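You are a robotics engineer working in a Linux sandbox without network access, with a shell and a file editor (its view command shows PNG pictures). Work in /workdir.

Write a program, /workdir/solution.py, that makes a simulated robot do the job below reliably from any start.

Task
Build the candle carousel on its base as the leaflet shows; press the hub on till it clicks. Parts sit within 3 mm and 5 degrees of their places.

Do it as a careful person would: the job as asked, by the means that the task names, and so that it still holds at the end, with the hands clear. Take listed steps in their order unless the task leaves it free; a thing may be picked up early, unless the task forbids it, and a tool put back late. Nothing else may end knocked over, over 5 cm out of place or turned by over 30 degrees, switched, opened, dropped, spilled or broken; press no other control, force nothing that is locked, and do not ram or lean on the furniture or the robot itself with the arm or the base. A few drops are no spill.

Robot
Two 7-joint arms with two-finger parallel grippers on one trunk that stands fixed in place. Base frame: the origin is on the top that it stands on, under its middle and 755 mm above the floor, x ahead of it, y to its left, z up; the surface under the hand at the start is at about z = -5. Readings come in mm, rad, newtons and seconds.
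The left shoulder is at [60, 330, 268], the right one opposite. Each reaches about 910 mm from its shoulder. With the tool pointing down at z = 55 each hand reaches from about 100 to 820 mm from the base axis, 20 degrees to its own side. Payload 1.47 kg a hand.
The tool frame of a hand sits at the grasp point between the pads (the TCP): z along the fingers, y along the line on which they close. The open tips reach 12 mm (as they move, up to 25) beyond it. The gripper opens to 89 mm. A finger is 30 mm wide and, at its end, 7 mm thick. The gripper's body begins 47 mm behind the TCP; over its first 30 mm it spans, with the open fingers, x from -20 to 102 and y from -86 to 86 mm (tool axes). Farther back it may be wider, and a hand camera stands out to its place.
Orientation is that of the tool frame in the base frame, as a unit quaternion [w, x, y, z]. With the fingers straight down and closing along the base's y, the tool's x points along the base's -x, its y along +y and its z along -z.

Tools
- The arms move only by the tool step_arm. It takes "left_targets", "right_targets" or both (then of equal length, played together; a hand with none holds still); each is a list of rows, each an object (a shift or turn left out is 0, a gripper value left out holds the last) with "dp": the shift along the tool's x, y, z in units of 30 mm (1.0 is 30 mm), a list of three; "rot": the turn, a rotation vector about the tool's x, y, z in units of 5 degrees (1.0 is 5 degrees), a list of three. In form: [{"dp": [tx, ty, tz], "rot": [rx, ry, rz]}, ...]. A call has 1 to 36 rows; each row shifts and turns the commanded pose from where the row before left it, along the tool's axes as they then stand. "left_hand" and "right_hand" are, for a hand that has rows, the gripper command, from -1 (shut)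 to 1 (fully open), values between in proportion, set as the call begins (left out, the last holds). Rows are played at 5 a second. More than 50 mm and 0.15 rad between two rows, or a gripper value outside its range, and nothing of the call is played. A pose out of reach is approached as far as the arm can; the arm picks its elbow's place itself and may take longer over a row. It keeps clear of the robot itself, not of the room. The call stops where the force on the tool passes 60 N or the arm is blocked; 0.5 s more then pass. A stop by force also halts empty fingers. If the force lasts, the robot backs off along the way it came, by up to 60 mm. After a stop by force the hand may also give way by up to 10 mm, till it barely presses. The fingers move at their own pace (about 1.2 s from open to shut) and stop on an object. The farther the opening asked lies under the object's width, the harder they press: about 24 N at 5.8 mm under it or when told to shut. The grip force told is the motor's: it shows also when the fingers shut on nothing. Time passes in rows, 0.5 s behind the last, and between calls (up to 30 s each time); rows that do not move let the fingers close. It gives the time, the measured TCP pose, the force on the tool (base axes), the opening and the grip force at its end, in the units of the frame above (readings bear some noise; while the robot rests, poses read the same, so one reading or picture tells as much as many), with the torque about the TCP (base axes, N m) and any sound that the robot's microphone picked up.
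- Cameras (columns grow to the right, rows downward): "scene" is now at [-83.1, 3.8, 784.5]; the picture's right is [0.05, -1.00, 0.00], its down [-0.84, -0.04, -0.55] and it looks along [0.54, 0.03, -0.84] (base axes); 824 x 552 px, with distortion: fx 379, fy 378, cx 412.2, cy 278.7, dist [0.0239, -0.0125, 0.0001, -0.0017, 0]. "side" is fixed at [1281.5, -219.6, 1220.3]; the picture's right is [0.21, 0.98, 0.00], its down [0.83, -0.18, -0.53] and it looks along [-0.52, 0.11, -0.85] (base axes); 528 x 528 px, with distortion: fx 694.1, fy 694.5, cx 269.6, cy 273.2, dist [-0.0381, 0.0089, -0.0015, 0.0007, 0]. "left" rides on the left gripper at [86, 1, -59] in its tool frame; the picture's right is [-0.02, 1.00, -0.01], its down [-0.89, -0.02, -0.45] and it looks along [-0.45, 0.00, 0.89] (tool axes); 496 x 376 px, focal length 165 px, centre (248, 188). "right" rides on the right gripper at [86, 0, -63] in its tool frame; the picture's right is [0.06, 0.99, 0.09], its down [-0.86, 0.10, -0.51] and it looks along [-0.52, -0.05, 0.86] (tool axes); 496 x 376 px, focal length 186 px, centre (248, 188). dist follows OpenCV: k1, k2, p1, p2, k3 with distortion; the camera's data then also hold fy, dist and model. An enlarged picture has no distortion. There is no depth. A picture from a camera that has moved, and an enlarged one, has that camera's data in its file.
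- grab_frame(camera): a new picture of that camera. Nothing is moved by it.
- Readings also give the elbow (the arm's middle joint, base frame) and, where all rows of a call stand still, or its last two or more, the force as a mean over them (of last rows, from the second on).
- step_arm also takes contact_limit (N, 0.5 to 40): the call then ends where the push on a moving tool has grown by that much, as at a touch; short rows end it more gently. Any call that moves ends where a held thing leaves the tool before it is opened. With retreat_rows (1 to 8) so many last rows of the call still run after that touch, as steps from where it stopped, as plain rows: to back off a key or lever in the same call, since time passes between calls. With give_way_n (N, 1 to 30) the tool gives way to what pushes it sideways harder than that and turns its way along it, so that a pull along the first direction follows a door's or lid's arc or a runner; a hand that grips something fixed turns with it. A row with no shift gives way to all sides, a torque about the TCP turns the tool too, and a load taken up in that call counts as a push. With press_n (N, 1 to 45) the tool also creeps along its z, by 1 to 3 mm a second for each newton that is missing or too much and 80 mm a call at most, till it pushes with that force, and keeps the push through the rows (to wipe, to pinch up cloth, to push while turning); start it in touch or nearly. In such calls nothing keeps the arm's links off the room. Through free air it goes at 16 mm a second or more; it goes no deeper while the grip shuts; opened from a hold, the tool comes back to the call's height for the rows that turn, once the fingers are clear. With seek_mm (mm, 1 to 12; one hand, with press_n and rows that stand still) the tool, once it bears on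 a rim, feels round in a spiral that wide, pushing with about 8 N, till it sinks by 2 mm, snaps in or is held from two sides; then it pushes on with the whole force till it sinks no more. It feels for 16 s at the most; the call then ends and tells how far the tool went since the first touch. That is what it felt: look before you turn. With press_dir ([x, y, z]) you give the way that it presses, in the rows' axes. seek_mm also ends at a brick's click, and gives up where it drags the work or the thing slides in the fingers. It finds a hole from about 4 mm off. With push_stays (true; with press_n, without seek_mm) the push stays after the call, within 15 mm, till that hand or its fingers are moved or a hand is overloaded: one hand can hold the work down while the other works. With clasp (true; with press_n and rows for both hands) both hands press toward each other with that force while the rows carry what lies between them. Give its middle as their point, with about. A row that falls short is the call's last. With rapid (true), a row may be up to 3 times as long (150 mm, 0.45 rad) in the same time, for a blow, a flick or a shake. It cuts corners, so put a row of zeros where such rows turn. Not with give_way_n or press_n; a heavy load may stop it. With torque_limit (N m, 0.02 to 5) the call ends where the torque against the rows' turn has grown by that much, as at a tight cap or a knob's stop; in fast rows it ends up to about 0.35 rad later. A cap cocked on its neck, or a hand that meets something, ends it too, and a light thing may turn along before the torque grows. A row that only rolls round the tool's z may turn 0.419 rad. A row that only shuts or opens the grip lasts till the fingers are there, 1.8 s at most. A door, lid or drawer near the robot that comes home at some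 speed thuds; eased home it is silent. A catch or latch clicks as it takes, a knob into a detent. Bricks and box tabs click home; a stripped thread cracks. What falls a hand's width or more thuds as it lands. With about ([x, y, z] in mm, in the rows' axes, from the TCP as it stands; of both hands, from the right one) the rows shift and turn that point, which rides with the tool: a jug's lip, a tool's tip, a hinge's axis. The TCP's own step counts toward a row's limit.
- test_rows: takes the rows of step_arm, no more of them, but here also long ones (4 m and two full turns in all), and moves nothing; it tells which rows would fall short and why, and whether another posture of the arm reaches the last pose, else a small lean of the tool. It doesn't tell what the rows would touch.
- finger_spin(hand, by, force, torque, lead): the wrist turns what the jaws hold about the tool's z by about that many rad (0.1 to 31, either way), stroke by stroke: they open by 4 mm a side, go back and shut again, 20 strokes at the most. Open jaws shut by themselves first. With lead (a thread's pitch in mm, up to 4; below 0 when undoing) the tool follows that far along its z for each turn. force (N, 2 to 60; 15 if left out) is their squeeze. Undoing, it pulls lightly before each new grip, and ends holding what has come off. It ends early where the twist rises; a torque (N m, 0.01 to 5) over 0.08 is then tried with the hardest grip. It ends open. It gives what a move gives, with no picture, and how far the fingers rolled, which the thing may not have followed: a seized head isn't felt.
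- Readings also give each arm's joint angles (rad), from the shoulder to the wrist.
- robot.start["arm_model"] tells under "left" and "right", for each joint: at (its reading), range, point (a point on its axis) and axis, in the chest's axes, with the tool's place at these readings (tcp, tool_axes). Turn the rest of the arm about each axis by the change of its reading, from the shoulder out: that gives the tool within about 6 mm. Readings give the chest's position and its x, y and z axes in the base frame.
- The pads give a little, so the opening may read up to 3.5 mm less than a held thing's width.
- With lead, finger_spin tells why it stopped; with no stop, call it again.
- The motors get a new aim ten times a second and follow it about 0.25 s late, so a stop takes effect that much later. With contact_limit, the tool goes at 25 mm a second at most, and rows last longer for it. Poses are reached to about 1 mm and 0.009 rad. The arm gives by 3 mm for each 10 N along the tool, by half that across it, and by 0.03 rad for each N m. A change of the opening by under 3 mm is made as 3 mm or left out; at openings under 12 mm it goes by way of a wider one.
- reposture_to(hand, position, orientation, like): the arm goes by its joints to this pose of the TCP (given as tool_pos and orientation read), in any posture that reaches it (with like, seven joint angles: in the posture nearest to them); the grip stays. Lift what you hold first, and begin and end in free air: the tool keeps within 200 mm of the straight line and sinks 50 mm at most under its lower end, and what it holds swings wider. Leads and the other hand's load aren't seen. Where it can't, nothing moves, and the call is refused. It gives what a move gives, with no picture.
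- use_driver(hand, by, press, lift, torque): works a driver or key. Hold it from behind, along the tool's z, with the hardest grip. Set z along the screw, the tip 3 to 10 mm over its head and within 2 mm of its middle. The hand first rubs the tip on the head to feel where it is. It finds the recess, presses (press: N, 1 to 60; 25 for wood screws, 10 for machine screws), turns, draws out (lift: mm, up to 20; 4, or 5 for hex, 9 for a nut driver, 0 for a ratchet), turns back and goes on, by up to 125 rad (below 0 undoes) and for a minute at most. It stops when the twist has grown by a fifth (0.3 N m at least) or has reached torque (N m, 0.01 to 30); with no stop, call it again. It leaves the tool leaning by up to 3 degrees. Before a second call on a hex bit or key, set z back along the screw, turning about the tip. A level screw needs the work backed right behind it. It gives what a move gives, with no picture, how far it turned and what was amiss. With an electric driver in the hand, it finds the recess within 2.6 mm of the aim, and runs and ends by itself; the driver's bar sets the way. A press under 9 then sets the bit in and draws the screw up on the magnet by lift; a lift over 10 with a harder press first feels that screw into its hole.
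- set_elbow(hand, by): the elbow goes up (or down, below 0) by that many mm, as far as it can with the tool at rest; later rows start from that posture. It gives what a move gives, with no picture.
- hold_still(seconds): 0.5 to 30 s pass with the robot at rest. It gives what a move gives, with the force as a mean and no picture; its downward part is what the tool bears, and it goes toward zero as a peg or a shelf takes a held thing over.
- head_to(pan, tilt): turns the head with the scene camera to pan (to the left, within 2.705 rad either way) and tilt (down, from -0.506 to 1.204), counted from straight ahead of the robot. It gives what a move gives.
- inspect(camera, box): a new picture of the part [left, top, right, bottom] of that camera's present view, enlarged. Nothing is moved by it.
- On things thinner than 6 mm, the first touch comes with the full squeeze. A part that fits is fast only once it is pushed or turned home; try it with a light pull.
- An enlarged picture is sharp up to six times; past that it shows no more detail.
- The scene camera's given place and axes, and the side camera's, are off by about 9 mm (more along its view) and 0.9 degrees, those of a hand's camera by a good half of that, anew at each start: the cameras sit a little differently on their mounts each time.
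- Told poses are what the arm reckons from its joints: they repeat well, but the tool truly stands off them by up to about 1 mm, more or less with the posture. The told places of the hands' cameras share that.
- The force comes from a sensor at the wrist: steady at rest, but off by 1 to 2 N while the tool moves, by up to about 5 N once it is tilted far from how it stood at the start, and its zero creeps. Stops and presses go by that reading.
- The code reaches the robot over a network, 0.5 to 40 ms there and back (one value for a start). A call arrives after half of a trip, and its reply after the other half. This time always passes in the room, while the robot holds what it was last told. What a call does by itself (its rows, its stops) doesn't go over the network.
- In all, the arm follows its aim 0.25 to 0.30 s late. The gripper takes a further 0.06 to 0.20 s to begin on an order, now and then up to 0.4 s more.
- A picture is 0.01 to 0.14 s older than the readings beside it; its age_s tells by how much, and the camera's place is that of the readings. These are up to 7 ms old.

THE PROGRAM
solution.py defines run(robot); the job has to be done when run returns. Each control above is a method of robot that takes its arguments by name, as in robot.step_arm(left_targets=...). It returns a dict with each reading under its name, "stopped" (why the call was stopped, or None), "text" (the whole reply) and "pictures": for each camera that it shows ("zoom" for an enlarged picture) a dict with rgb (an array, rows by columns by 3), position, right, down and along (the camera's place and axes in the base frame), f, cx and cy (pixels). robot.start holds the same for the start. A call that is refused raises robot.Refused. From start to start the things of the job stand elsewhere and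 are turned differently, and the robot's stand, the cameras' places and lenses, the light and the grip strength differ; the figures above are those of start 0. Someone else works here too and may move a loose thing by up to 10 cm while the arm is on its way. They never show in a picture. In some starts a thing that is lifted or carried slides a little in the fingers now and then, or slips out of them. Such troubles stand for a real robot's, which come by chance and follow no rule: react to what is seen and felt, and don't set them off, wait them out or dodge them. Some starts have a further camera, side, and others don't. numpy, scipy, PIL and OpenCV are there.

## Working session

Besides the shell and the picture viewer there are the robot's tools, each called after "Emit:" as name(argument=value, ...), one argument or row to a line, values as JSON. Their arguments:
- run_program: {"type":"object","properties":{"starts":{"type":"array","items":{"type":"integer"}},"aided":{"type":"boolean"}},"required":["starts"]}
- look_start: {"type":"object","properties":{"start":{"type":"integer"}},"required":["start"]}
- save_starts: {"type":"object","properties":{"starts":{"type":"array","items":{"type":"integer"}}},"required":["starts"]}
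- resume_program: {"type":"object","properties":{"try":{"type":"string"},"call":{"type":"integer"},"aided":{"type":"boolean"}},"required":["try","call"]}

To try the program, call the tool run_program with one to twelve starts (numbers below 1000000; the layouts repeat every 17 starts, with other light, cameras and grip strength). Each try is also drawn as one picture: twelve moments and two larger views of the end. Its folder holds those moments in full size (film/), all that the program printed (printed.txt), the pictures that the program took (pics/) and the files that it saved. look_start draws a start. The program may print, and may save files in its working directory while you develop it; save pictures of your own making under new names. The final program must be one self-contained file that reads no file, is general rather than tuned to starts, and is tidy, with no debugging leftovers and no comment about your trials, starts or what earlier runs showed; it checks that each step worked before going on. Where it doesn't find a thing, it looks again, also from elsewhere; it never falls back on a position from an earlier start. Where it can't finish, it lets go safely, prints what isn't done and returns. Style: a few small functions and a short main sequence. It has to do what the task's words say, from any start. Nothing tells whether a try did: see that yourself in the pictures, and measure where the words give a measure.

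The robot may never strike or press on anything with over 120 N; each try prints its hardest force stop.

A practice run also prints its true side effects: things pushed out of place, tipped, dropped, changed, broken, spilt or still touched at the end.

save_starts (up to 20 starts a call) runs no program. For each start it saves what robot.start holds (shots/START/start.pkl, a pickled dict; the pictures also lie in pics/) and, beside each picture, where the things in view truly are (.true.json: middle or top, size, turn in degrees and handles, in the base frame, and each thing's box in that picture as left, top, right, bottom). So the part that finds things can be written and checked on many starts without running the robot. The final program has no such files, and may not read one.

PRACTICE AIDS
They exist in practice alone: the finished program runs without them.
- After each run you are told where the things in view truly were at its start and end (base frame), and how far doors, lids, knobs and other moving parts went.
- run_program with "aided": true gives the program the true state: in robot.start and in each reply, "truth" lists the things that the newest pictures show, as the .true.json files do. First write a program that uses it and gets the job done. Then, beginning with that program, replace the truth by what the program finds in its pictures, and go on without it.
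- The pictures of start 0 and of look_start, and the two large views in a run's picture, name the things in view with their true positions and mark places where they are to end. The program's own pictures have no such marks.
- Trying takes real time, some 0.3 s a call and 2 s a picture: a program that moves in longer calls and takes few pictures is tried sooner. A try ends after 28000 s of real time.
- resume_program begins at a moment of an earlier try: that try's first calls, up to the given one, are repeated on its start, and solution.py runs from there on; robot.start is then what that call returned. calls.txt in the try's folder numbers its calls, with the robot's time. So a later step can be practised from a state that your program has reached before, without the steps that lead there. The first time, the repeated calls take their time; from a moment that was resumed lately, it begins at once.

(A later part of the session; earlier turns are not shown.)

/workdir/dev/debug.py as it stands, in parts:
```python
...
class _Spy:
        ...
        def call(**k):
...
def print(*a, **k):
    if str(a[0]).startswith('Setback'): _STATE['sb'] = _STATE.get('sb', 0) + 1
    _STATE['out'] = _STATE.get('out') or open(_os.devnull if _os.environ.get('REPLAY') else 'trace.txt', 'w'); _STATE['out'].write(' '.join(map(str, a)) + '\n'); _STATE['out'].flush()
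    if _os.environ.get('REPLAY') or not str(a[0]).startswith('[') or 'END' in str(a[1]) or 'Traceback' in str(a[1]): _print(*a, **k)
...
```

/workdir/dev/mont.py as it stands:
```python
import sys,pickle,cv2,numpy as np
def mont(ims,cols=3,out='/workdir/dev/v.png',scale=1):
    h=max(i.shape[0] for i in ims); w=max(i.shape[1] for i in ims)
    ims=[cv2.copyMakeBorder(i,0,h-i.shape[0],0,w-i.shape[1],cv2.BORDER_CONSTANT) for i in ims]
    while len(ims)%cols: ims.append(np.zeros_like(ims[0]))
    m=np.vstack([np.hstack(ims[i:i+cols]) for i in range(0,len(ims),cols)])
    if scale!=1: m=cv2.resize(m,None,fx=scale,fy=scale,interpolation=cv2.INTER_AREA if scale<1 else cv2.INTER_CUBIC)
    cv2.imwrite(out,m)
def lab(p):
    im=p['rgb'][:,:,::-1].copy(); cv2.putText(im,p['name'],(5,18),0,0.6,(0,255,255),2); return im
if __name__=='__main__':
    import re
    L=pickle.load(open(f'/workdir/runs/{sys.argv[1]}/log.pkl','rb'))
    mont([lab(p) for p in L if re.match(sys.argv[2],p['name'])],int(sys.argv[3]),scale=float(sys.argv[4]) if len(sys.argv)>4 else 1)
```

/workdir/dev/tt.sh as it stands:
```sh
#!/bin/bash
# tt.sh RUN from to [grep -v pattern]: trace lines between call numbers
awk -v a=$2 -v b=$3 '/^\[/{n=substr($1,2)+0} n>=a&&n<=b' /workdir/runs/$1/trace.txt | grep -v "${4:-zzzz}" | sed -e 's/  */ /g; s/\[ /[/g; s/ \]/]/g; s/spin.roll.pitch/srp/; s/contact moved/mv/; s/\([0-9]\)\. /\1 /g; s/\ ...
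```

Emit:
run_program(
  starts=[363,364,365,366,367,368,369,370],
)

```text
start 363: the program ran to its end; ended at 1209 s after 827 calls; force stops 0; side effects: none; picture: runs/047_start363/film.png
truly, at the start (base frame, mm): carousel base middle [531.0, -133.0, 32.0], turned -106.0 degrees; carousel turntable middle [524.0, 272.0, 76.0], turned 127.0 degrees; carousel fir middle [490.0, 49.0, 44.0], turned -62.0 degrees; carousel snowman middle [583.0, 113.0, 39.0], turned -175.0 degrees; tealight middle [586.0, 59.0, 18.0], turned -167.0 degrees; carousel post middle [449.0, 61.0, 73.0], turned 86.0 degrees; tealight middle [607.0, 154.0, 18.0], turned -140.0 degrees; carousel post middle [454.0, 131.0, 73.0], turned -36.0 degrees; carousel beam middle [662.0, 94.0, 21.0], turned -102.0 degrees; carousel vane middle [707.0, -169.0, 7.0], turned -120.0 degrees; carousel vane middle [530.0, -313.0, 25.0], turned -94.0 degrees; carousel vane middle [239.0, -317.0, 4.0], turned -39.0 degrees; carousel vane middle [630.0, -372.0, 13.0], turned -174.0 degrees; carousel vane middle [519.0, -457.0, 25.0], turned -94.0 degrees; carousel vane middle [430.0, -451.0, 25.0], turned -94.0 degrees; vane hub middle [670.0, 258.0, 33.0], turned 52.0 degrees
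truly, at the end (base frame, mm): carousel base middle [530.0, -133.0, 32.0], turned -106.0 degrees; carousel turntable middle [530.0, -133.0, 108.0], turned 73.0 degrees; carousel fir middle [520.0, -166.0, 77.0], turned -158.0 degrees; carousel snowman middle [540.0, -101.0, 72.0], turned -2.0 degrees; tealight middle [458.0, -113.0, 36.0], turned 1.0 degrees; carousel post middle [549.0, -66.0, 88.0], turned -122.0 degrees; tealight middle [601.0, -153.0, 36.0], turned -55.0 degrees; carousel post middle [511.0, -201.0, 88.0], turned 91.0 degrees; carousel beam middle [530.0, -133.0, 144.0], turned 75.0 degrees; carousel vane middle [600.0, -115.0, 177.0], turned 15.0 degrees; carousel vane middle [511.0, -203.0, 178.0], turned -105.0 degrees; carousel vane middle [460.0, -151.0, 178.0], turned -165.0 degrees; carousel vane middle [581.0, -184.0, 178.0], turned -45.0 degrees; carousel vane middle [549.0, -64.0, 178.0], turned 75.0 degrees; carousel vane middle [479.0, -82.0, 178.0], turned 135.0 degrees; vane hub middle [530.0, -133.0, 185.0], turned 135.0 degrees
The carousel is built.

start 364: the program ran to its end; ended at 1194 s after 835 calls; force stops 0; side effects: none; picture: runs/047_start364/film.png
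truly, at the start (base frame, mm): carousel base middle [537.0, -116.0, 32.0], turned 87.0 degrees; carousel turntable middle [450.0, 278.0, 76.0], turned 103.0 degrees; carousel fir middle [466.0, 0.0, 20.0], turned 177.0 degrees; carousel snowman middle [467.0, 144.0, 44.0], turned 108.0 degrees; tealight middle [549.0, 129.0, 18.0], turned -68.0 degrees; carousel post middle [395.0, 76.0, 73.0], turned 88.0 degrees; tealight middle [545.0, 207.0, 18.0], turned -171.0 degrees; carousel post middle [398.0, 146.0, 73.0], turned 0.0 degrees; carousel beam middle [623.0, 145.0, 21.0], turned -99.0 degrees; carousel vane middle [582.0, -298.0, 25.0], turned -92.0 degrees; carousel vane middle [492.0, -294.0, 25.0], turned -92.0 degrees; carousel vane middle [402.0, -291.0, 25.0], turned -92.0 degrees; carousel vane middle [577.0, -443.0, 25.0], turned -92.0 degrees; carousel vane middle [487.0, -439.0, 25.0], turned -92.0 degrees; carousel vane middle [397.0, -436.0, 25.0], turned -92.0 degrees; vane hub middle [637.0, 312.0, 33.0], turned 144.0 degrees
truly, at the end (base frame, mm): carousel base middle [536.0, -116.0, 32.0], turned 87.0 degrees; carousel turntable middle [536.0, -117.0, 108.0], turned -92.0 degrees; carousel fir middle [537.0, -83.0, 77.0], turned -150.0 degrees; carousel snowman middle [535.0, -151.0, 72.0], turned 34.0 degrees; tealight middle [462.0, -113.0, 36.0], turned -161.0 degrees; carousel post middle [540.0, -47.0, 88.0], turned 108.0 degrees; tealight middle [610.0, -121.0, 36.0], turned -82.0 degrees; carousel post middle [532.0, -186.0, 88.0], turned 125.0 degrees; carousel beam middle [537.0, -116.0, 144.0], turned -93.0 degrees; carousel vane middle [597.0, -156.0, 177.0], turned -33.0 degrees; carousel vane middle [476.0, -78.0, 177.0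], turned 147.0 degrees; carousel vane middle [540.0, -45.0, 178.0], turned 87.0 degrees; carousel vane middle [532.0, -189.0, 178.0], turned -93.0 degrees; carousel vane middle [472.0, -150.0, 177.0], turned -153.0 degrees; carousel vane middle [600.0, -84.0, 178.0], turned 27.0 degrees; vane hub middle [536.0, -117.0, 185.0], turned -153.0 degrees
The carousel is built.

start 365: the program ran to its end; ended at 1337 s after 946 calls; force stops 0; side effects: none; picture: runs/047_start365/film.png
truly, at the start (base frame, mm): carousel base middle [464.0, -225.0, 27.0], turned 64.0 degrees; carousel turntable middle [479.0, 188.0, 71.0], turned -44.0 degrees; carousel fir middle [475.0, -85.0, 39.0], turned -25.0 degrees; carousel snowman middle [471.0, 2.0, 39.0], turned -178.0 degrees; tealight middle [535.0, -96.0, 14.0], turned -50.0 degrees; carousel post middle [385.0, -48.0, 68.0], turned -45.0 degrees; tealight middle [568.0, 20.0, 14.0], turned 135.0 degrees; carousel post middle [403.0, 20.0, 68.0], turned 75.0 degrees; carousel beam middle [610.0, -51.0, 16.0], turned 75.0 degrees; carousel vane middle [550.0, -423.0, 5.0], turned 78.0 degrees; carousel vane middle [397.0, -431.0, 20.0], turned -105.0 degrees; carousel vane middle [310.0, -408.0, 20.0], turned -105.0 degrees; carousel vane middle [447.0, -594.0, 20.0], turned -105.0 degrees; carousel vane middle [360.0, -571.0, 20.0], turned -105.0 degrees; carousel vane middle [273.0, -548.0, 20.0], turned -105.0 degrees; vane hub middle [591.0, 115.0, 28.0], turned -153.0 degrees
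truly, at the end (base frame, mm): carousel base middle [463.0, -225.0, 27.0], turned 63.0 degrees; carousel turntable middle [464.0, -224.0, 103.0], turned 64.0 degrees; carousel fir middle [448.0, -255.0, 72.0], turned 119.0 degrees; carousel snowman middle [479.0, -194.0, 67.0], turned 104.0 degrees; tealight middle [398.0, -191.0, 31.0], turned 51.0 degrees; carousel post middle [495.0, -162.0, 83.0], turned -117.0 degrees; tealight middle [529.0, -257.0, 31.0], turned -13.0 degrees; carousel post middle [432.0, -287.0, 83.0], turned 163.0 degrees; carousel beam middle [464.0, -224.0, 139.0], turned 63.0 degrees; carousel vane middle [536.0, -220.0, 173.0], turned 4.0 degrees; carousel vane middle [424.0, -164.0, 173.0], turned 123.0 degrees; carousel vane middle [496.0, -160.0, 173.0], turned 64.0 degrees; carousel vane middle [504.0, -284.0, 173.0], turned -57.0 degrees; carousel vane middle [392.0, -229.0, 173.0], turned -177.0 degrees; carousel vane middle [432.0, -289.0, 173.0], turned -116.0 degrees; vane hub middle [464.0, -224.0, 180.0], turned 64.0 degrees
Setback: the fingers did not get the tealight.
Setback: the vane cannot be put there as it is held.
The carousel is built.

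start 366: the program ran to its end; ended at 1126 s after 795 calls; force stops 0; side effects: none; picture: runs/047_start366/film.png
truly, at the start (base frame, mm): carousel base middle [381.0, -40.0, 32.0], turned 47.0 degrees; carousel turntable middle [84.0, 128.0, 76.0], turned 156.0 degrees; carousel fir middle [589.0, 3.0, 45.0], turned 2.0 degrees; carousel snowman middle [440.0, 152.0, 40.0], turned 172.0 degrees; tealight middle [493.0, 77.0, 19.0], turned 39.0 degrees; carousel post middle [244.0, -14.0, 70.0], turned -24.0 degrees; tealight middle [250.0, 179.0, 19.0], turned -36.0 degrees; carousel post middle [177.0, 52.0, 74.0], turned 161.0 degrees; carousel beam middle [315.0, 208.0, 21.0], turned -31.0 degrees; carousel vane middle [637.0, -87.0, 25.0], turned -41.0 degrees; carousel vane middle [578.0, -155.0, 25.0], turned -41.0 degrees; carousel vane middle [518.0, -222.0, 25.0], turned -41.0 degrees; carousel vane middle [746.0, -183.0, 25.0], turned -41.0 degrees; carousel vane middle [687.0, -251.0, 25.0], turned -41.0 degrees; carousel vane middle [627.0, -318.0, 25.0], turned -41.0 degrees; vane hub middle [245.0, 319.0, 33.0], turned 32.0 degrees
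truly, at the end (base frame, mm): carousel base middle [381.0, -40.0, 32.0], turned 47.0 degrees; carousel turntable middle [381.0, -40.0, 108.0], turned -134.0 degrees; carousel fir middle [405.0, -15.0, 78.0], turned 172.0 degrees; carousel snowman middle [358.0, -64.0, 73.0], turned 66.0 degrees; tealight middle [435.0, -90.0, 36.0], turned -54.0 degrees; carousel post middle [428.0, 12.0, 88.0], turned 53.0 degrees; tealight middle [327.0, 11.0, 36.0], turned 50.0 degrees; carousel post middle [333.0, -91.0, 88.0], turned 114.0 degrees; carousel beam middle [381.0, -39.0, 144.0], turned -133.0 degrees; carousel vane middle [332.0, -92.0, 178.0], turned -133.0 degrees; carousel vane middle [360.0, 29.0, 178.0], turned 107.0 degrees; carousel vane middle [451.0, -56.0, 178.0], turned -13.0 degrees; carousel vane middle [430.0, 13.0, 178.0], turned 47.0 degrees; carousel vane middle [311.0, -24.0, 178.0], turned 167.0 degrees; carousel vane middle [402.0, -109.0, 178.0], turned -73.0 degrees; vane hub middle [381.0, -40.0, 185.0], turned 107.0 degrees
Setback: the tealight is no longer where it was.
The carousel is built.

start 367: the program ran to its end; ended at 1507 s after 988 calls; force stops 0; side effects: none; picture: runs/047_start367/film.png
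truly, at the start (base frame, mm): carousel base middle [485.0, -84.0, 35.0], turned 29.0 degrees; carousel turntable middle [307.0, 222.0, 79.0], turned -40.0 degrees; carousel fir middle [655.0, -86.0, 47.0], turned -66.0 degrees; carousel snowman middle [470.0, 62.0, 23.0], turned -145.0 degrees; tealight middle [518.0, 107.0, 22.0], turned 122.0 degrees; carousel post middle [375.0, 28.0, 76.0], turned 91.0 degrees; tealight middle [434.0, 202.0, 22.0], turned 177.0 degrees; carousel post middle [357.0, 95.0, 76.0], turned 105.0 degrees; carousel beam middle [572.0, 120.0, 24.0], turned -105.0 degrees; carousel vane middle [676.0, -195.0, 16.0], turned 126.0 degrees; carousel vane middle [575.0, -299.0, 28.0], turned -75.0 degrees; carousel vane middle [377.0, -400.0, 8.0], turned 37.0 degrees; carousel vane middle [699.0, -416.0, 28.0], turned -75.0 degrees; carousel vane middle [612.0, -439.0, 28.0], turned -75.0 degrees; carousel vane middle [525.0, -462.0, 28.0], turned -75.0 degrees; vane hub middle [528.0, 336.0, 36.0], turned -174.0 degrees
truly, at the end (base frame, mm): carousel base middle [485.0, -84.0, 35.0], turned 29.0 degrees; carousel turntable middle [485.0, -83.0, 111.0], turned -150.0 degrees; carousel fir middle [515.0, -66.0, 80.0], turned -162.0 degrees; carousel snowman middle [456.0, -100.0, 75.0], turned -18.0 degrees; tealight middle [521.0, -149.0, 39.0], turned 58.0 degrees; carousel post middle [424.0, -117.0, 91.0], turned -27.0 degrees; tealight middle [450.0, -19.0, 39.0], turned -121.0 degrees; carousel post middle [546.0, -50.0, 91.0], turned 107.0 degrees; carousel beam middle [485.0, -83.0, 147.0], turned -151.0 degrees; carousel vane middle [423.0, -47.0, 181.0], turned 149.0 degrees; carousel vane middle [423.0, -119.0, 181.0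], turned -151.0 degrees; carousel vane middle [548.0, -48.0, 181.0], turned 29.0 degrees; carousel vane middle [547.0, -120.0, 181.0], turned -31.0 degrees; carousel vane middle [486.0, -11.0, 181.0], turned 89.0 degrees; carousel vane middle [485.0, -155.0, 181.0], turned -91.0 degrees; vane hub middle [485.0, -83.0, 188.0], turned -151.0 degrees
Setback: the fingers did not get the tealight.
The carousel is built.

start 368: the program ran to its end; ended at 1170 s after 839 calls; force stops 0; side effects: none; picture: runs/047_start368/film.png
truly, at the start (base frame, mm): carousel base middle [437.0, -79.0, 32.0], turned 110.0 degrees; carousel turntable middle [193.0, 221.0, 76.0], turned -147.0 degrees; carousel fir middle [329.0, 35.0, 44.0], turned -140.0 degrees; carousel snowman middle [305.0, 131.0, 44.0], turned 119.0 degrees; tealight middle [383.0, 150.0, 19.0], turned 172.0 degrees; carousel post middle [277.0, 36.0, 73.0], turned 119.0 degrees; tealight middle [341.0, 207.0, 19.0], turned -165.0 degrees; carousel post middle [243.0, 97.0, 73.0], turned 115.0 degrees; carousel beam middle [439.0, 181.0, 21.0], turned 97.0 degrees; carousel vane middle [668.0, -147.0, 10.0], turned -115.0 degrees; carousel vane middle [550.0, -233.0, 25.0], turned -61.0 degrees; carousel vane middle [471.0, -276.0, 25.0], turned -61.0 degrees; carousel vane middle [699.0, -317.0, 25.0], turned -61.0 degrees; carousel vane middle [620.0, -360.0, 25.0], turned -61.0 degrees; carousel vane middle [541.0, -403.0, 25.0], turned -61.0 degrees; vane hub middle [334.0, 339.0, 33.0], turned -168.0 degrees
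truly, at the end (base frame, mm): carousel base middle [438.0, -79.0, 32.0], turned 110.0 degrees; carousel turntable middle [438.0, -79.0, 108.0], turned -69.0 degrees; carousel fir middle [426.0, -47.0, 77.0], turned -8.0 degrees; carousel snowman middle [450.0, -110.0, 72.0], turned 55.0 degrees; tealight middle [507.0, -54.0, 36.0], turned -133.0 degrees; carousel post middle [413.0, -14.0, 88.0], turned 176.0 degrees; tealight middle [368.0, -105.0, 36.0], turned -105.0 degrees; carousel post middle [462.0, -145.0, 88.0], turned 23.0 degrees; carousel beam middle [438.0, -79.0, 144.0], turned 110.0 degrees; carousel vane middle [509.0, -91.0, 178.0], turned -9.0 degrees; carousel vane middle [412.0, -12.0, 178.0], turned 111.0 degrees; carousel vane middle [463.0, -146.0, 178.0], turned -69.0 degrees; carousel vane middle [484.0, -24.0, 178.0], turned 51.0 degrees; carousel vane middle [367.0, -67.0, 178.0], turned 171.0 degrees; carousel vane middle [392.0, -134.0, 178.0], turned -129.0 degrees; vane hub middle [438.0, -79.0, 185.0], turned -129.0 degrees
Setback: the fingers did not get the tealight.
The carousel is built.

start 369: the program ran to its end; ended at 1066 s after 747 calls; force stops 0; side effects: none; picture: runs/047_start369/film.png
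truly, at the start (base frame, mm): carousel base middle [441.0, -67.0, 30.0], turned 137.0 degrees; carousel turntable middle [189.0, 139.0, 74.0], turned 177.0 degrees; carousel fir middle [309.0, 108.0, 43.0], turned -133.0 degrees; carousel snowman middle [549.0, 68.0, 38.0], turned -35.0 degrees; tealight middle [380.0, 164.0, 17.0], turned 111.0 degrees; carousel post middle [270.0, 24.0, 72.0], turned 129.0 degrees; tealight middle [313.0, 203.0, 17.0], turned 137.0 degrees; carousel post middle [226.0, 79.0, 72.0], turned -26.0 degrees; carousel beam middle [415.0, 215.0, 19.0], turned -48.0 degrees; carousel vane middle [655.0, -138.0, 24.0], turned -51.0 degrees; carousel vane middle [585.0, -194.0, 24.0], turned -51.0 degrees; carousel vane middle [484.0, -240.0, 16.0], turned 22.0 degrees; carousel vane middle [779.0, -244.0, 12.0], turned -113.0 degrees; carousel vane middle [675.0, -308.0, 24.0], turned -51.0 degrees; carousel vane middle [605.0, -364.0, 24.0], turned -51.0 degrees; vane hub middle [249.0, 238.0, 31.0], turned -158.0 degrees
truly, at the end (base frame, mm): carousel base middle [442.0, -67.0, 30.0], turned 137.0 degrees; carousel turntable middle [442.0, -67.0, 106.0], turned 136.0 degrees; carousel fir middle [466.0, -91.0, 76.0], turned -155.0 degrees; carousel snowman middle [417.0, -44.0, 71.0], turned -164.0 degrees; tealight middle [391.0, -120.0, 35.0], turned -54.0 degrees; carousel post middle [391.0, -19.0, 86.0], turned -173.0 degrees; tealight middle [492.0, -13.0, 35.0], turned -156.0 degrees; carousel post middle [493.0, -115.0, 86.0], turned 63.0 degrees; carousel beam middle [442.0, -67.0, 142.0], turned -43.0 degrees; carousel vane middle [373.0, -88.0, 176.0], turned -163.0 degrees; carousel vane middle [458.0, 3.0, 176.0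], turned 77.0 degrees; carousel vane middle [494.0, -116.0, 176.0], turned -43.0 degrees; carousel vane middle [510.0, -46.0, 176.0], turned 17.0 degrees; carousel vane middle [389.0, -18.0, 176.0], turned 137.0 degrees; carousel vane middle [426.0, -137.0, 176.0], turned -103.0 degrees; vane hub middle [442.0, -67.0, 184.0], turned -43.0 degrees
The carousel is built.

start 370: the program ran to its end; ended at 1121 s after 794 calls; force stops 0; side effects: none; picture: runs/047_start370/film.png
truly, at the start (base frame, mm): carousel base middle [544.0, -364.0, 32.0], turned 85.0 degrees; carousel turntable middle [495.0, 41.0, 76.0], turned -141.0 degrees; carousel fir middle [482.0, -93.0, 20.0], turned -172.0 degrees; carousel snowman middle [604.0, -198.0, 40.0], turned 149.0 degrees; tealight middle [598.0, -130.0, 19.0], turned -36.0 degrees; carousel post middle [443.0, -146.0, 74.0], turned 81.0 degrees; tealight middle [625.0, -26.0, 19.0], turned -50.0 degrees; carousel post middle [454.0, -77.0, 74.0], turned -134.0 degrees; carousel beam middle [671.0, -132.0, 21.0], turned -111.0 degrees; carousel vane middle [582.0, -540.0, 25.0], turned -99.0 degrees; carousel vane middle [493.0, -526.0, 25.0], turned -99.0 degrees; carousel vane middle [404.0, -511.0, 25.0], turned -99.0 degrees; carousel vane middle [559.0, -683.0, 25.0], turned -99.0 degrees; carousel vane middle [470.0, -669.0, 25.0], turned -99.0 degrees; carousel vane middle [381.0, -654.0, 25.0], turned -99.0 degrees; vane hub middle [703.0, 36.0, 33.0], turned -162.0 degrees
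truly, at the end (base frame, mm): carousel base middle [545.0, -364.0, 32.0], turned 85.0 degrees; carousel turntable middle [545.0, -363.0, 108.0], turned -95.0 degrees; carousel fir middle [548.0, -330.0, 78.0], turned -51.0 degrees; carousel snowman middle [542.0, -397.0, 73.0], turned 69.0 degrees; tealight middle [618.0, -370.0, 36.0], turned 17.0 degrees; carousel post middle [551.0, -293.0, 88.0], turned -121.0 degrees; tealight middle [471.0, -357.0, 36.0], turned 131.0 degrees; carousel post middle [538.0, -433.0, 88.0], turned -173.0 degrees; carousel beam middle [545.0, -364.0, 144.0], turned 85.0 degrees; carousel vane middle [550.0, -292.0, 178.0], turned 86.0 degrees; carousel vane middle [540.0, -435.0, 178.0], turned -94.0 degrees; carousel vane middle [486.0, -323.0, 178.0], turned 146.0 degrees; carousel vane middle [610.0, -332.0, 178.0], turned 26.0 degrees; carousel vane middle [480.0, -395.0, 178.0], turned -154.0 degrees; carousel vane middle [604.0, -404.0, 178.0], turned -34.0 degrees; vane hub middle [545.0, -363.0, 185.0], turned -94.0 degrees
The carousel is built.
```

```bash
cd /workdir; ls runs/047_start368/pics | wc -l; ls runs/047_start368/pics | head -4; sed -n 1,3p runs/047_start368/calls.txt | cut -c1-200; grep -n "\-0.23" runs/047_start368/calls.txt | cut -c1-160; dev/tt.sh 045_start353 200 330 | grep -A1 -B3 "did not get" | cut -c1-170
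```

```text
386
000_left.json
000_left.png
000_right.json
000_right.png
1 2.1 s reposture_to
2 4.2 s reposture_to
3 6.3 s reposture_to
[281] confirm fir True [0.65, 0.86]
[294] study tealight [585.9 -127 29] ypr[171.6 86.2 180] s0.75 -> tealight [597.2 -129.4 19.1] ypr[119.6 2 0] s0.76 2.4s
[294] plan 5.6 right at[0 0 17.5] srp[-0 0 -0] early2.0 lean2 0.5s
Setback: the fingers did not get the tealight.
[312] study tealight [610.1 -27.9 27.2] ypr[6.4 79.6 0] s0.73 -> tealight [624.6 -25.5 19.2] ypr[74.2 1.1 0] s0.75 1.7s
```

Emit:
run_program(
  starts=[371,372,373,374,375,376,377,378],
)

```text
start 371: the program ran to its end; ended at 1197 s after 838 calls; force stops 0; side effects: none; picture: runs/048_start371/film.png
truly, at the start (base frame, mm): carousel base middle [520.0, -91.0, 33.0], turned 109.0 degrees; carousel turntable middle [350.0, 239.0, 77.0], turned -130.0 degrees; carousel fir middle [434.0, 59.0, 45.0], turned 164.0 degrees; carousel snowman middle [528.0, 60.0, 40.0], turned -180.0 degrees; tealight middle [510.0, 149.0, 20.0], turned 29.0 degrees; carousel post middle [394.0, 52.0, 74.0], turned -32.0 degrees; tealight middle [479.0, 211.0, 20.0], turned 9.0 degrees; carousel post middle [378.0, 120.0, 74.0], turned 15.0 degrees; carousel beam middle [594.0, 155.0, 22.0], turned 103.0 degrees; carousel vane middle [677.0, -51.0, 12.0], turned 107.0 degrees; carousel vane middle [584.0, -281.0, 26.0], turned -77.0 degrees; carousel vane middle [496.0, -301.0, 26.0], turned -77.0 degrees; carousel vane middle [756.0, -375.0, 11.0], turned -105.0 degrees; carousel vane middle [617.0, -422.0, 26.0], turned -77.0 degrees; carousel vane middle [531.0, -415.0, 24.0], turned 60.0 degrees; vane hub middle [532.0, 336.0, 34.0], turned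 124.0 degrees
truly, at the end (base frame, mm): carousel base middle [521.0, -91.0, 33.0], turned 109.0 degrees; carousel turntable middle [520.0, -92.0, 109.0], turned -72.0 degrees; carousel fir middle [510.0, -59.0, 78.0], turned -98.0 degrees; carousel snowman middle [531.0, -124.0, 73.0], turned 175.0 degrees; tealight middle [450.0, -115.0, 37.0], turned -106.0 degrees; carousel post middle [498.0, -25.0, 89.0], turned -10.0 degrees; tealight middle [591.0, -68.0, 37.0], turned 91.0 degrees; carousel post middle [543.0, -157.0, 89.0], turned 145.0 degrees; carousel beam middle [521.0, -91.0, 145.0], turned 109.0 degrees; carousel vane middle [497.0, -23.0, 179.0], turned 109.0 degrees; carousel vane middle [543.0, -160.0, 179.0], turned -71.0 degrees; carousel vane middle [473.0, -146.0, 179.0], turned -131.0 degrees; carousel vane middle [568.0, -38.0, 179.0], turned 49.0 degrees; carousel vane middle [450.0, -77.0, 179.0], turned 169.0 degrees; carousel vane middle [591.0, -105.0, 179.0], turned -11.0 degrees; vane hub middle [520.0, -92.0, 186.0], turned 49.0 degrees
Setback: the fingers did not get the vane.
Setback: the fingers did not get the vane.
The carousel is built.

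start 372: the simulator could not run this start; take another

start 373: the program ran to its end; ended at 1223 s after 871 calls; force stops 0; side effects: none; picture: runs/048_start373/film.png
truly, at the start (base frame, mm): carousel base middle [569.0, -32.0, 32.0], turned 93.0 degrees; carousel turntable middle [442.0, 321.0, 76.0], turned 40.0 degrees; carousel fir middle [512.0, 133.0, 49.0], turned 100.0 degrees; carousel snowman middle [453.0, 261.0, 20.0], turned -91.0 degrees; tealight middle [575.0, 173.0, 18.0], turned -65.0 degrees; carousel post middle [443.0, 121.0, 73.0], turned 100.0 degrees; tealight middle [558.0, 268.0, 18.0], turned -63.0 degrees; carousel post middle [430.0, 190.0, 73.0], turned 104.0 degrees; carousel beam middle [644.0, 200.0, 21.0], turned -77.0 degrees; carousel vane middle [754.0, -183.0, 10.0], turned -125.0 degrees; carousel vane middle [616.0, -221.0, 25.0], turned -80.0 degrees; carousel vane middle [527.0, -237.0, 25.0], turned -80.0 degrees; carousel vane middle [748.0, -337.0, 13.0], turned -146.0 degrees; carousel vane middle [641.0, -364.0, 25.0], turned -80.0 degrees; carousel vane middle [505.0, -425.0, 9.0], turned -70.0 degrees; vane hub middle [607.0, 339.0, 33.0], turned 63.0 degrees
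truly, at the end (base frame, mm): carousel base middle [569.0, -31.0, 32.0], turned 93.0 degrees; carousel turntable middle [569.0, -31.0, 108.0], turned 92.0 degrees; carousel fir middle [570.0, -65.0, 77.0], turned 31.0 degrees; carousel snowman middle [568.0, 3.0, 72.0], turned -165.0 degrees; tealight middle [495.0, -35.0, 36.0], turned 156.0 degrees; carousel post middle [565.0, 38.0, 88.0], turned 112.0 degrees; tealight middle [643.0, -27.0, 36.0], turned -97.0 degrees; carousel post middle [572.0, -101.0, 88.0], turned 68.0 degrees; carousel beam middle [569.0, -31.0, 144.0], turned -87.0 degrees; carousel vane middle [508.0, -70.0, 178.0], turned -147.0 degrees; carousel vane middle [573.0, -103.0, 177.0], turned -87.0 degrees; carousel vane middle [565.0, 41.0, 178.0], turned 93.0 degrees; carousel vane middle [633.0, -63.0, 178.0], turned -27.0 degrees; carousel vane middle [505.0, 2.0, 178.0], turned 153.0 degrees; carousel vane middle [629.0, 9.0, 178.0], turned 33.0 degrees; vane hub middle [569.0, -31.0, 185.0], turned 93.0 degrees
The carousel is built.

start 374: the program ran to its end; ended at 1161 s after 824 calls; force stops 0; side effects: none; picture: runs/048_start374/film.png
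truly, at the start (base frame, mm): carousel base middle [454.0, -78.0, 31.0], turned -59.0 degrees; carousel turntable middle [232.0, 214.0, 75.0], turned -160.0 degrees; carousel fir middle [386.0, 57.0, 48.0], turned 120.0 degrees; carousel snowman middle [351.0, 118.0, 43.0], turned 120.0 degrees; tealight middle [427.0, 168.0, 18.0], turned -51.0 degrees; carousel post middle [325.0, 22.0, 73.0], turned 120.0 degrees; tealight middle [374.0, 235.0, 18.0], turned 17.0 degrees; carousel post middle [290.0, 83.0, 73.0], turned 120.0 degrees; carousel beam middle [486.0, 179.0, 20.0], turned -60.0 degrees; carousel vane middle [683.0, -195.0, 25.0], turned -60.0 degrees; carousel vane middle [605.0, -240.0, 25.0], turned -60.0 degrees; carousel vane middle [495.0, -275.0, 13.0], turned -15.0 degrees; carousel vane middle [780.0, -276.0, 15.0], turned 147.0 degrees; carousel vane middle [678.0, -365.0, 25.0], turned -60.0 degrees; carousel vane middle [600.0, -411.0, 25.0], turned -60.0 degrees; vane hub middle [400.0, 341.0, 32.0], turned -91.0 degrees
truly, at the end (base frame, mm): carousel base middle [454.0, -77.0, 31.0], turned -58.0 degrees; carousel turntable middle [454.0, -77.0, 107.0], turned -58.0 degrees; carousel fir middle [436.0, -49.0, 77.0], turned -95.0 degrees; carousel snowman middle [472.0, -106.0, 72.0], turned 62.0 degrees; tealight middle [517.0, -38.0, 36.0], turned -42.0 degrees; carousel post middle [418.0, -18.0, 87.0], turned 88.0 degrees; tealight middle [391.0, -116.0, 36.0], turned -114.0 degrees; carousel post middle [491.0, -137.0, 87.0], turned 88.0 degrees; carousel beam middle [454.0, -77.0, 143.0], turned -58.0 degrees; carousel vane middle [416.0, -16.0, 177.0], turned 122.0 degrees; carousel vane middle [526.0, -75.0, 177.0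], turned 2.0 degrees; carousel vane middle [383.0, -80.0, 177.0], turned -178.0 degrees; carousel vane middle [421.0, -141.0, 177.0], turned -118.0 degrees; carousel vane middle [492.0, -139.0, 177.0], turned -58.0 degrees; carousel vane middle [488.0, -14.0, 177.0], turned 62.0 degrees; vane hub middle [454.0, -77.0, 185.0], turned -118.0 degrees
The carousel is built.

start 375: the program ran to its end; ended at 1270 s after 797 calls; force stops 3, the hardest at 105 N; side effects: none; picture: runs/048_start375/film.png
truly, at the start (base frame, mm): carousel base middle [513.0, -173.0, 36.0], turned 81.0 degrees; carousel turntable middle [522.0, 174.0, 80.0], turned -180.0 degrees; carousel fir middle [542.0, -24.0, 48.0], turned 101.0 degrees; carousel snowman middle [502.0, 51.0, 43.0], turned -129.0 degrees; tealight middle [602.0, -1.0, 22.0], turned 107.0 degrees; carousel post middle [451.0, 10.0, 77.0], turned -43.0 degrees; tealight middle [618.0, 109.0, 22.0], turned -147.0 degrees; carousel post middle [461.0, 79.0, 77.0], turned 82.0 degrees; carousel beam middle [668.0, 40.0, 25.0], turned -101.0 degrees; carousel vane middle [595.0, -383.0, 29.0], turned -98.0 degrees; carousel vane middle [506.0, -370.0, 29.0], turned -98.0 degrees; carousel vane middle [417.0, -356.0, 29.0], turned -98.0 degrees; carousel vane middle [574.0, -526.0, 29.0], turned -98.0 degrees; carousel vane middle [485.0, -513.0, 29.0], turned -98.0 degrees; carousel vane middle [396.0, -500.0, 29.0], turned -98.0 degrees; vane hub middle [702.0, 238.0, 37.0], turned 161.0 degrees
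truly, at the end (base frame, mm): carousel base middle [491.0, -129.0, 36.0], turned 99.0 degrees; carousel turntable middle [596.0, 170.0, 80.0], turned 161.0 degrees; carousel fir middle [628.0, 159.0, 49.0], turned 103.0 degrees; carousel snowman middle [564.0, 181.0, 44.0], turned 69.0 degrees; tealight middle [565.0, -118.0, 40.0], turned 119.0 degrees; carousel post middle [481.0, -60.0, 92.0], turned -173.0 degrees; tealight middle [419.0, -141.0, 40.0], turned 13.0 degrees; carousel post middle [502.0, -198.0, 92.0], turned -48.0 degrees; carousel beam middle [596.0, 171.0, 106.0], turned -40.0 degrees; carousel vane middle [595.0, -383.0, 29.0], turned -98.0 degrees; carousel vane middle [506.0, -369.0, 29.0], turned -98.0 degrees; carousel vane middle [417.0, -356.0, 29.0], turned -98.0 degrees; carousel vane middle [574.0, -526.0, 29.0], turned -98.0 degrees; carousel vane middle [485.0, -513.0, 29.0], turned -98.0 degrees; carousel vane middle [396.0, -500.0, 29.0], turned -98.0 degrees; vane hub middle [596.0, 170.0, 157.0], turned -78.0 degrees
Setback: the left arm has met something.
Setback: the hub has had to be left where it was.
Setback: the carousel is not where it was.
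Setback: the hub has not clicked.
Setback: the hub has had to be left where it was.
Setback: no hand can turn the rotor.
Setback: no hand can turn the rotor.
Setback: no hand can turn the rotor.
Setback: no hand can turn the rotor.
Setback: no hand can turn the rotor.
Setback: no hand can turn the rotor.
Setback: no hand can turn the rotor.
Setback: no hand can turn the rotor.
Setback: no hand can turn the rotor.
Setback: no hand can turn the rotor.
Setback: no hand can turn the rotor.
Setback: no hand can turn the rotor.
Setback: no hand can turn the rotor.
Setback: no hand can turn the rotor.
Setback: no hand can turn the rotor.
Setback: no hand can turn the rotor.
Setback: no hand can turn the rotor.
Setback: no hand can turn the rotor.
Setback: no hand can turn the rotor.
Setback: no hand can turn the rotor.
Stopped: too many setbacks. Not built in: snowman, fir, beam, hub, vane, vane, vane, vane, vane, vane.

start 376: the program ran to its end; ended at 1095 s after 814 calls; force stops 0; side effects: none; picture: runs/048_start376/film.png
truly, at the start (base frame, mm): carousel base middle [502.0, -71.0, 33.0], turned -168.0 degrees; carousel turntable middle [435.0, 336.0, 77.0], turned -69.0 degrees; carousel fir middle [704.0, -76.0, 45.0], turned -145.0 degrees; carousel snowman middle [671.0, 32.0, 40.0], turned 131.0 degrees; tealight middle [570.0, 168.0, 19.0], turned 177.0 degrees; carousel post middle [422.0, 71.0, 74.0], turned 82.0 degrees; tealight middle [396.0, 182.0, 19.0], turned -98.0 degrees; carousel post middle [408.0, 140.0, 74.0], turned 28.0 degrees; carousel beam middle [611.0, 187.0, 22.0], turned 116.0 degrees; carousel vane middle [729.0, -213.0, 17.0], turned 124.0 degrees; carousel vane middle [606.0, -265.0, 26.0], turned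 -78.0 degrees; carousel vane middle [465.0, -314.0, 10.0], turned -78.0 degrees; carousel vane middle [724.0, -388.0, 26.0], turned -78.0 degrees; carousel vane middle [636.0, -407.0, 26.0], turned -78.0 degrees; carousel vane middle [548.0, -426.0, 26.0], turned -78.0 degrees; vane hub middle [584.0, 354.0, 34.0], turned -178.0 degrees
truly, at the end (base frame, mm): carousel base middle [504.0, -72.0, 33.0], turned -169.0 degrees; carousel turntable middle [504.0, -71.0, 109.0], turned 11.0 degrees; carousel fir middle [471.0, -78.0, 78.0], turned 149.0 degrees; carousel snowman middle [537.0, -65.0, 73.0], turned 55.0 degrees; tealight middle [517.0, -144.0, 37.0], turned 67.0 degrees; carousel post middle [435.0, -85.0, 89.0], turned -157.0 degrees; tealight middle [489.0, 1.0, 37.0], turned -77.0 degrees; carousel post middle [572.0, -57.0, 89.0], turned 151.0 degrees; carousel beam middle [504.0, -72.0, 145.0], turned -169.0 degrees; carousel vane middle [551.0, -125.0, 179.0], turned -49.0 degrees; carousel vane middle [456.0, -17.0, 179.0], turned 131.0 degrees; carousel vane middle [574.0, -57.0, 179.0], turned 11.0 degrees; carousel vane middle [433.0, -85.0, 179.0], turned -169.0 degrees; carousel vane middle [527.0, -3.0, 179.0], turned 71.0 degrees; carousel vane middle [481.0, -139.0, 179.0], turned -109.0 degrees; vane hub middle [504.0, -71.0, 186.0], turned -49.0 degrees
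The carousel is built.

start 377: the program ran to its end; ended at 1228 s after 842 calls; force stops 0; side effects: none; picture: runs/048_start377/film.png
truly, at the start (base frame, mm): carousel base middle [463.0, -73.0, 27.0], turned 131.0 degrees; carousel turntable middle [205.0, 141.0, 71.0], turned -133.0 degrees; carousel fir middle [338.0, 44.0, 44.0], turned -160.0 degrees; carousel snowman middle [367.0, 97.0, 15.0], turned 92.0 degrees; tealight middle [367.0, 127.0, 14.0], turned 177.0 degrees; carousel post middle [276.0, -28.0, 65.0], turned 109.0 degrees; tealight middle [331.0, 169.0, 14.0], turned -50.0 degrees; carousel post middle [231.0, 77.0, 65.0], turned 32.0 degrees; carousel beam middle [431.0, 184.0, 16.0], turned -59.0 degrees; carousel vane middle [673.0, -154.0, 20.0], turned -50.0 degrees; carousel vane middle [604.0, -211.0, 20.0], turned -50.0 degrees; carousel vane middle [535.0, -269.0, 20.0], turned -50.0 degrees; carousel vane middle [766.0, -265.0, 20.0], turned -50.0 degrees; carousel vane middle [697.0, -323.0, 20.0], turned -50.0 degrees; carousel vane middle [628.0, -380.0, 20.0], turned -50.0 degrees; vane hub middle [309.0, 338.0, 28.0], turned 119.0 degrees
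truly, at the end (base frame, mm): carousel base middle [462.0, -73.0, 27.0], turned 131.0 degrees; carousel turntable middle [463.0, -72.0, 103.0], turned 130.0 degrees; carousel fir middle [484.0, -99.0, 73.0], turned 170.0 degrees; carousel snowman middle [441.0, -46.0, 68.0], turned 40.0 degrees; tealight middle [406.0, -122.0, 31.0], turned 72.0 degrees; carousel post middle [509.0, -126.0, 83.0], turned 104.0 degrees; tealight middle [518.0, -24.0, 31.0], turned 29.0 degrees; carousel post middle [416.0, -20.0, 83.0], turned 34.0 degrees; carousel beam middle [463.0, -72.0, 139.0], turned -49.0 degrees; carousel vane middle [509.0, -127.0, 173.0], turned -49.0 degrees; carousel vane middle [533.0, -59.0, 173.0], turned 11.0 degrees; carousel vane middle [486.0, -4.0, 173.0], turned 71.0 degrees; carousel vane middle [392.0, -86.0, 173.0], turned -169.0 degrees; carousel vane middle [416.0, -18.0, 173.0], turned 131.0 degrees; carousel vane middle [439.0, -140.0, 173.0], turned -109.0 degrees; vane hub middle [463.0, -72.0, 180.0], turned -169.0 degrees
Setback: stopped (right hand): the held thing left the tool; the commanded pose is now the measured one.
Setback: the vane has slipped out of the fingers.
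The carousel is built.

start 378: the program ran to its end; ended at 1388 s after 922 calls; force stops 0; side effects: none; picture: runs/048_start378/film.png
truly, at the start (base frame, mm): carousel base middle [515.0, -101.0, 35.0], turned 88.0 degrees; carousel turntable middle [351.0, 272.0, 79.0], turned -148.0 degrees; carousel fir middle [436.0, 49.0, 48.0], turned 8.0 degrees; carousel snowman middle [534.0, 97.0, 23.0], turned 121.0 degrees; tealight middle [675.0, -32.0, 18.0], turned 131.0 degrees; carousel post middle [395.0, 61.0, 77.0], turned 58.0 degrees; tealight middle [439.0, 214.0, 22.0], turned 3.0 degrees; carousel post middle [382.0, 129.0, 77.0], turned 100.0 degrees; carousel beam middle [600.0, 154.0, 24.0], turned 100.0 degrees; carousel vane middle [703.0, -205.0, 13.0], turned 101.0 degrees; carousel vane middle [569.0, -281.0, 28.0], turned -80.0 degrees; carousel vane middle [480.0, -297.0, 28.0], turned -80.0 degrees; carousel vane middle [704.0, -420.0, 16.0], turned 154.0 degrees; carousel vane middle [595.0, -424.0, 28.0], turned -80.0 degrees; carousel vane middle [506.0, -440.0, 28.0], turned -80.0 degrees; vane hub middle [512.0, 331.0, 36.0], turned 123.0 degrees
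truly, at the end (base frame, mm): carousel base middle [515.0, -101.0, 35.0], turned 88.0 degrees; carousel turntable middle [515.0, -100.0, 111.0], turned -92.0 degrees; carousel fir middle [516.0, -66.0, 81.0], turned 116.0 degrees; carousel snowman middle [514.0, -135.0, 76.0], turned -74.0 degrees; tealight middle [441.0, -98.0, 39.0], turned 93.0 degrees; carousel post middle [517.0, -31.0, 91.0], turned 87.0 degrees; tealight middle [589.0, -103.0, 39.0], turned 6.0 degrees; carousel post middle [513.0, -171.0, 91.0], turned -52.0 degrees; carousel beam middle [516.0, -101.0, 147.0], turned 88.0 degrees; carousel vane middle [578.0, -66.0, 181.0], turned 28.0 degrees; carousel vane middle [577.0, -138.0, 181.0], turned -32.0 degrees; carousel vane middle [454.0, -63.0, 181.0], turned 148.0 degrees; carousel vane middle [452.0, -135.0, 181.0], turned -152.0 degrees; carousel vane middle [517.0, -28.0, 181.0], turned 88.0 degrees; carousel vane middle [513.0, -172.0, 181.0], turned -92.0 degrees; vane hub middle [515.0, -100.0, 188.0], turned -92.0 degrees
The carousel is built.
```

```bash
cd /workdir; ls runs/048_start375 | head; grep -n -i "stop\|block\|heard\|snap" runs/048_start375/calls.txt | grep -v "as much as was asked" | cut -c1-220 | head -20; sed -n '440,444p' runs/048_start375/calls.txt
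```

```text
calls.txt
film
film.png
pics
printed.txt
solution.py
440 616.1 s reposture_to
441 617.6 s step_arm
442 618.6 s hold_still
443 618.6 s inspect
444 620.7 s reposture_to
```

```bash
cd /workdir && sed -n '440,530p' runs/048_start375/calls.txt | awk '{printf "%s:%s:%s ", $1,$2,substr($4,1,4)}'; echo; ls runs/048_start375/pics | grep png | sed -n '95,135p' | tr '\n' ' '; ls runs/048_start375/film; cat runs/048_start375/pics/$(ls runs/048_start375/pics | grep json | sed -n 110p)
```

```text
440:616.1:repo 441:617.6:step 442:618.6:hold 443:618.6:insp 444:620.7:repo 445:621.8:hold 446:621.8:insp 447:626.6:step 448:628.1:repo 449:629.6:repo 450:630.6:hold 451:630.6:insp 452:633.4:step 453:635.0:step 454:636.1:step 455:637.7:step 456:639.9:step 457:640.9:hold 458:640.9:insp 459:643.9:repo 460:645.1:repo 461:646.3:repo 462:647.2:repo 463:648.2:hold 464:648.2:insp 465:648.2:insp 466:650.6:step 467:651.3:step 468:655.5:step 469:656.5:hold 470:656.5:insp 471:656.5:insp 472:659.5:step 473:661.2:step 474:663.0:step 475:665.2:step 476:668.0:repo 477:669.3:repo 478:670.6:repo 479:672.5:repo 480:673.5:repo 481:677.2:repo 482:679.7:repo 483:681.8:repo 484:683.1:step 485:684.2:step 486:685.4:step 487:688.0:step 488:690.0:repo 489:691.9:repo 490:693.2:repo 491:694.6:repo 492:696.1:repo 493:697.9:step 494:698.9:hold 495:698.9:insp 496:701.0:repo 497:702.0:hold 498:702.0:insp 499:704.9:repo 500:707.6:repo 501:708.6:hold 502:708.6:insp 503:710.9:repo 504:712.3:repo 505:714.4:repo 506:714.4:insp 507:714.5:insp 508:714.5:insp 509:714.5:insp 510:722.7:repo 511:725.2:step 512:726.2:hold 513:726.2:insp 514:729.0:repo 515:730.0:hold 516:730.0:insp 517:735.4:step 518:738.0:repo 519:739.2:repo 520:740.4:repo 521:741.4:repo 522:742.4:hold 523:742.4:insp 524:745.3:step 525:747.0:step 526:748.4:step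 527:749.9:step 528:752.1:step 529:753.1:hold 530:753.2:insp 
436_zoom.png 437_zoom.png 443_zoom.png 447_zoom.png 451_zoom.png 459_zoom.png 464_zoom.png 465_zoom.png 470_zoom.png 471_zoom.png 477_zoom.png 478_zoom.png 484_zoom.png 487_zoom.png 492_zoom.png 499_zoom.png 506_zoom.png 507_zoom.png 512_zoom.png 513_zoom.png 538_zoom.png 541_zoom.png 545_zoom.png 549_zoom.png 550_zoom.png 551_zoom.png 552_zoom.png 557_zoom.png 560_zoom.png 567_zoom.png 574_zoom.png 579_zoom.png 580_zoom.png 584_zoom.png 585_zoom.png 590_zoom.png 591_zoom.png 616_zoom.png 619_zoom.png 622_zoom.png 625_zoom.png 00_0s.png
01_64s.png
02_100s.png
03_152s.png
04_214s.png
05_303s.png
06_423s.png
07_581s.png
08_804s.png
09_939s.png
10_1100s.png
11_1270s.png
{"position": [715.4, 171.0, 192.3], "right": [-0.9613, -0.2677, -0.0643], "down": [-0.2732, 0.8986, 0.3433], "along": [-0.0342, 0.3476, -0.937], "f": 326.1, "cx": 240.9, "cy": 116.1, "age_s": 0.021}
```

```bash
cd /workdir/dev && cat > fpic.py <<'EOF'
"""fpic.py RUN cols scale call..: the inspect pictures of a run without logs, by call number"""
import sys,glob,cv2
from mont import mont
run=f'/workdir/runs/{sys.argv[1]}'
calls=[int(l.split()[0]) for l in open(run+'/calls.txt') if 'inspect' in l]
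pics=sorted(glob.glob(run+'/pics/*_zoom.png'),key=lambda p:int(p.split('/')[-1].split('_')[0]))
print(len(calls),len(pics)); ims=[]
for c in sys.argv[4:]:
    im=cv2.imread(pics[calls.index(int(c))]); im=cv2.resize(im,(496,376),interpolation=cv2.INTER_AREA); cv2.putText(im,c,(4,18),0,.6,(0,255,255),2); ims.append(im)
mont(ims,int(sys.argv[2]),scale=float(sys.argv[3]))
EOF
python fpic.py 048_start375 4 0.75 443 451 458 464 465 470 471 495
```

```text
198 198
```

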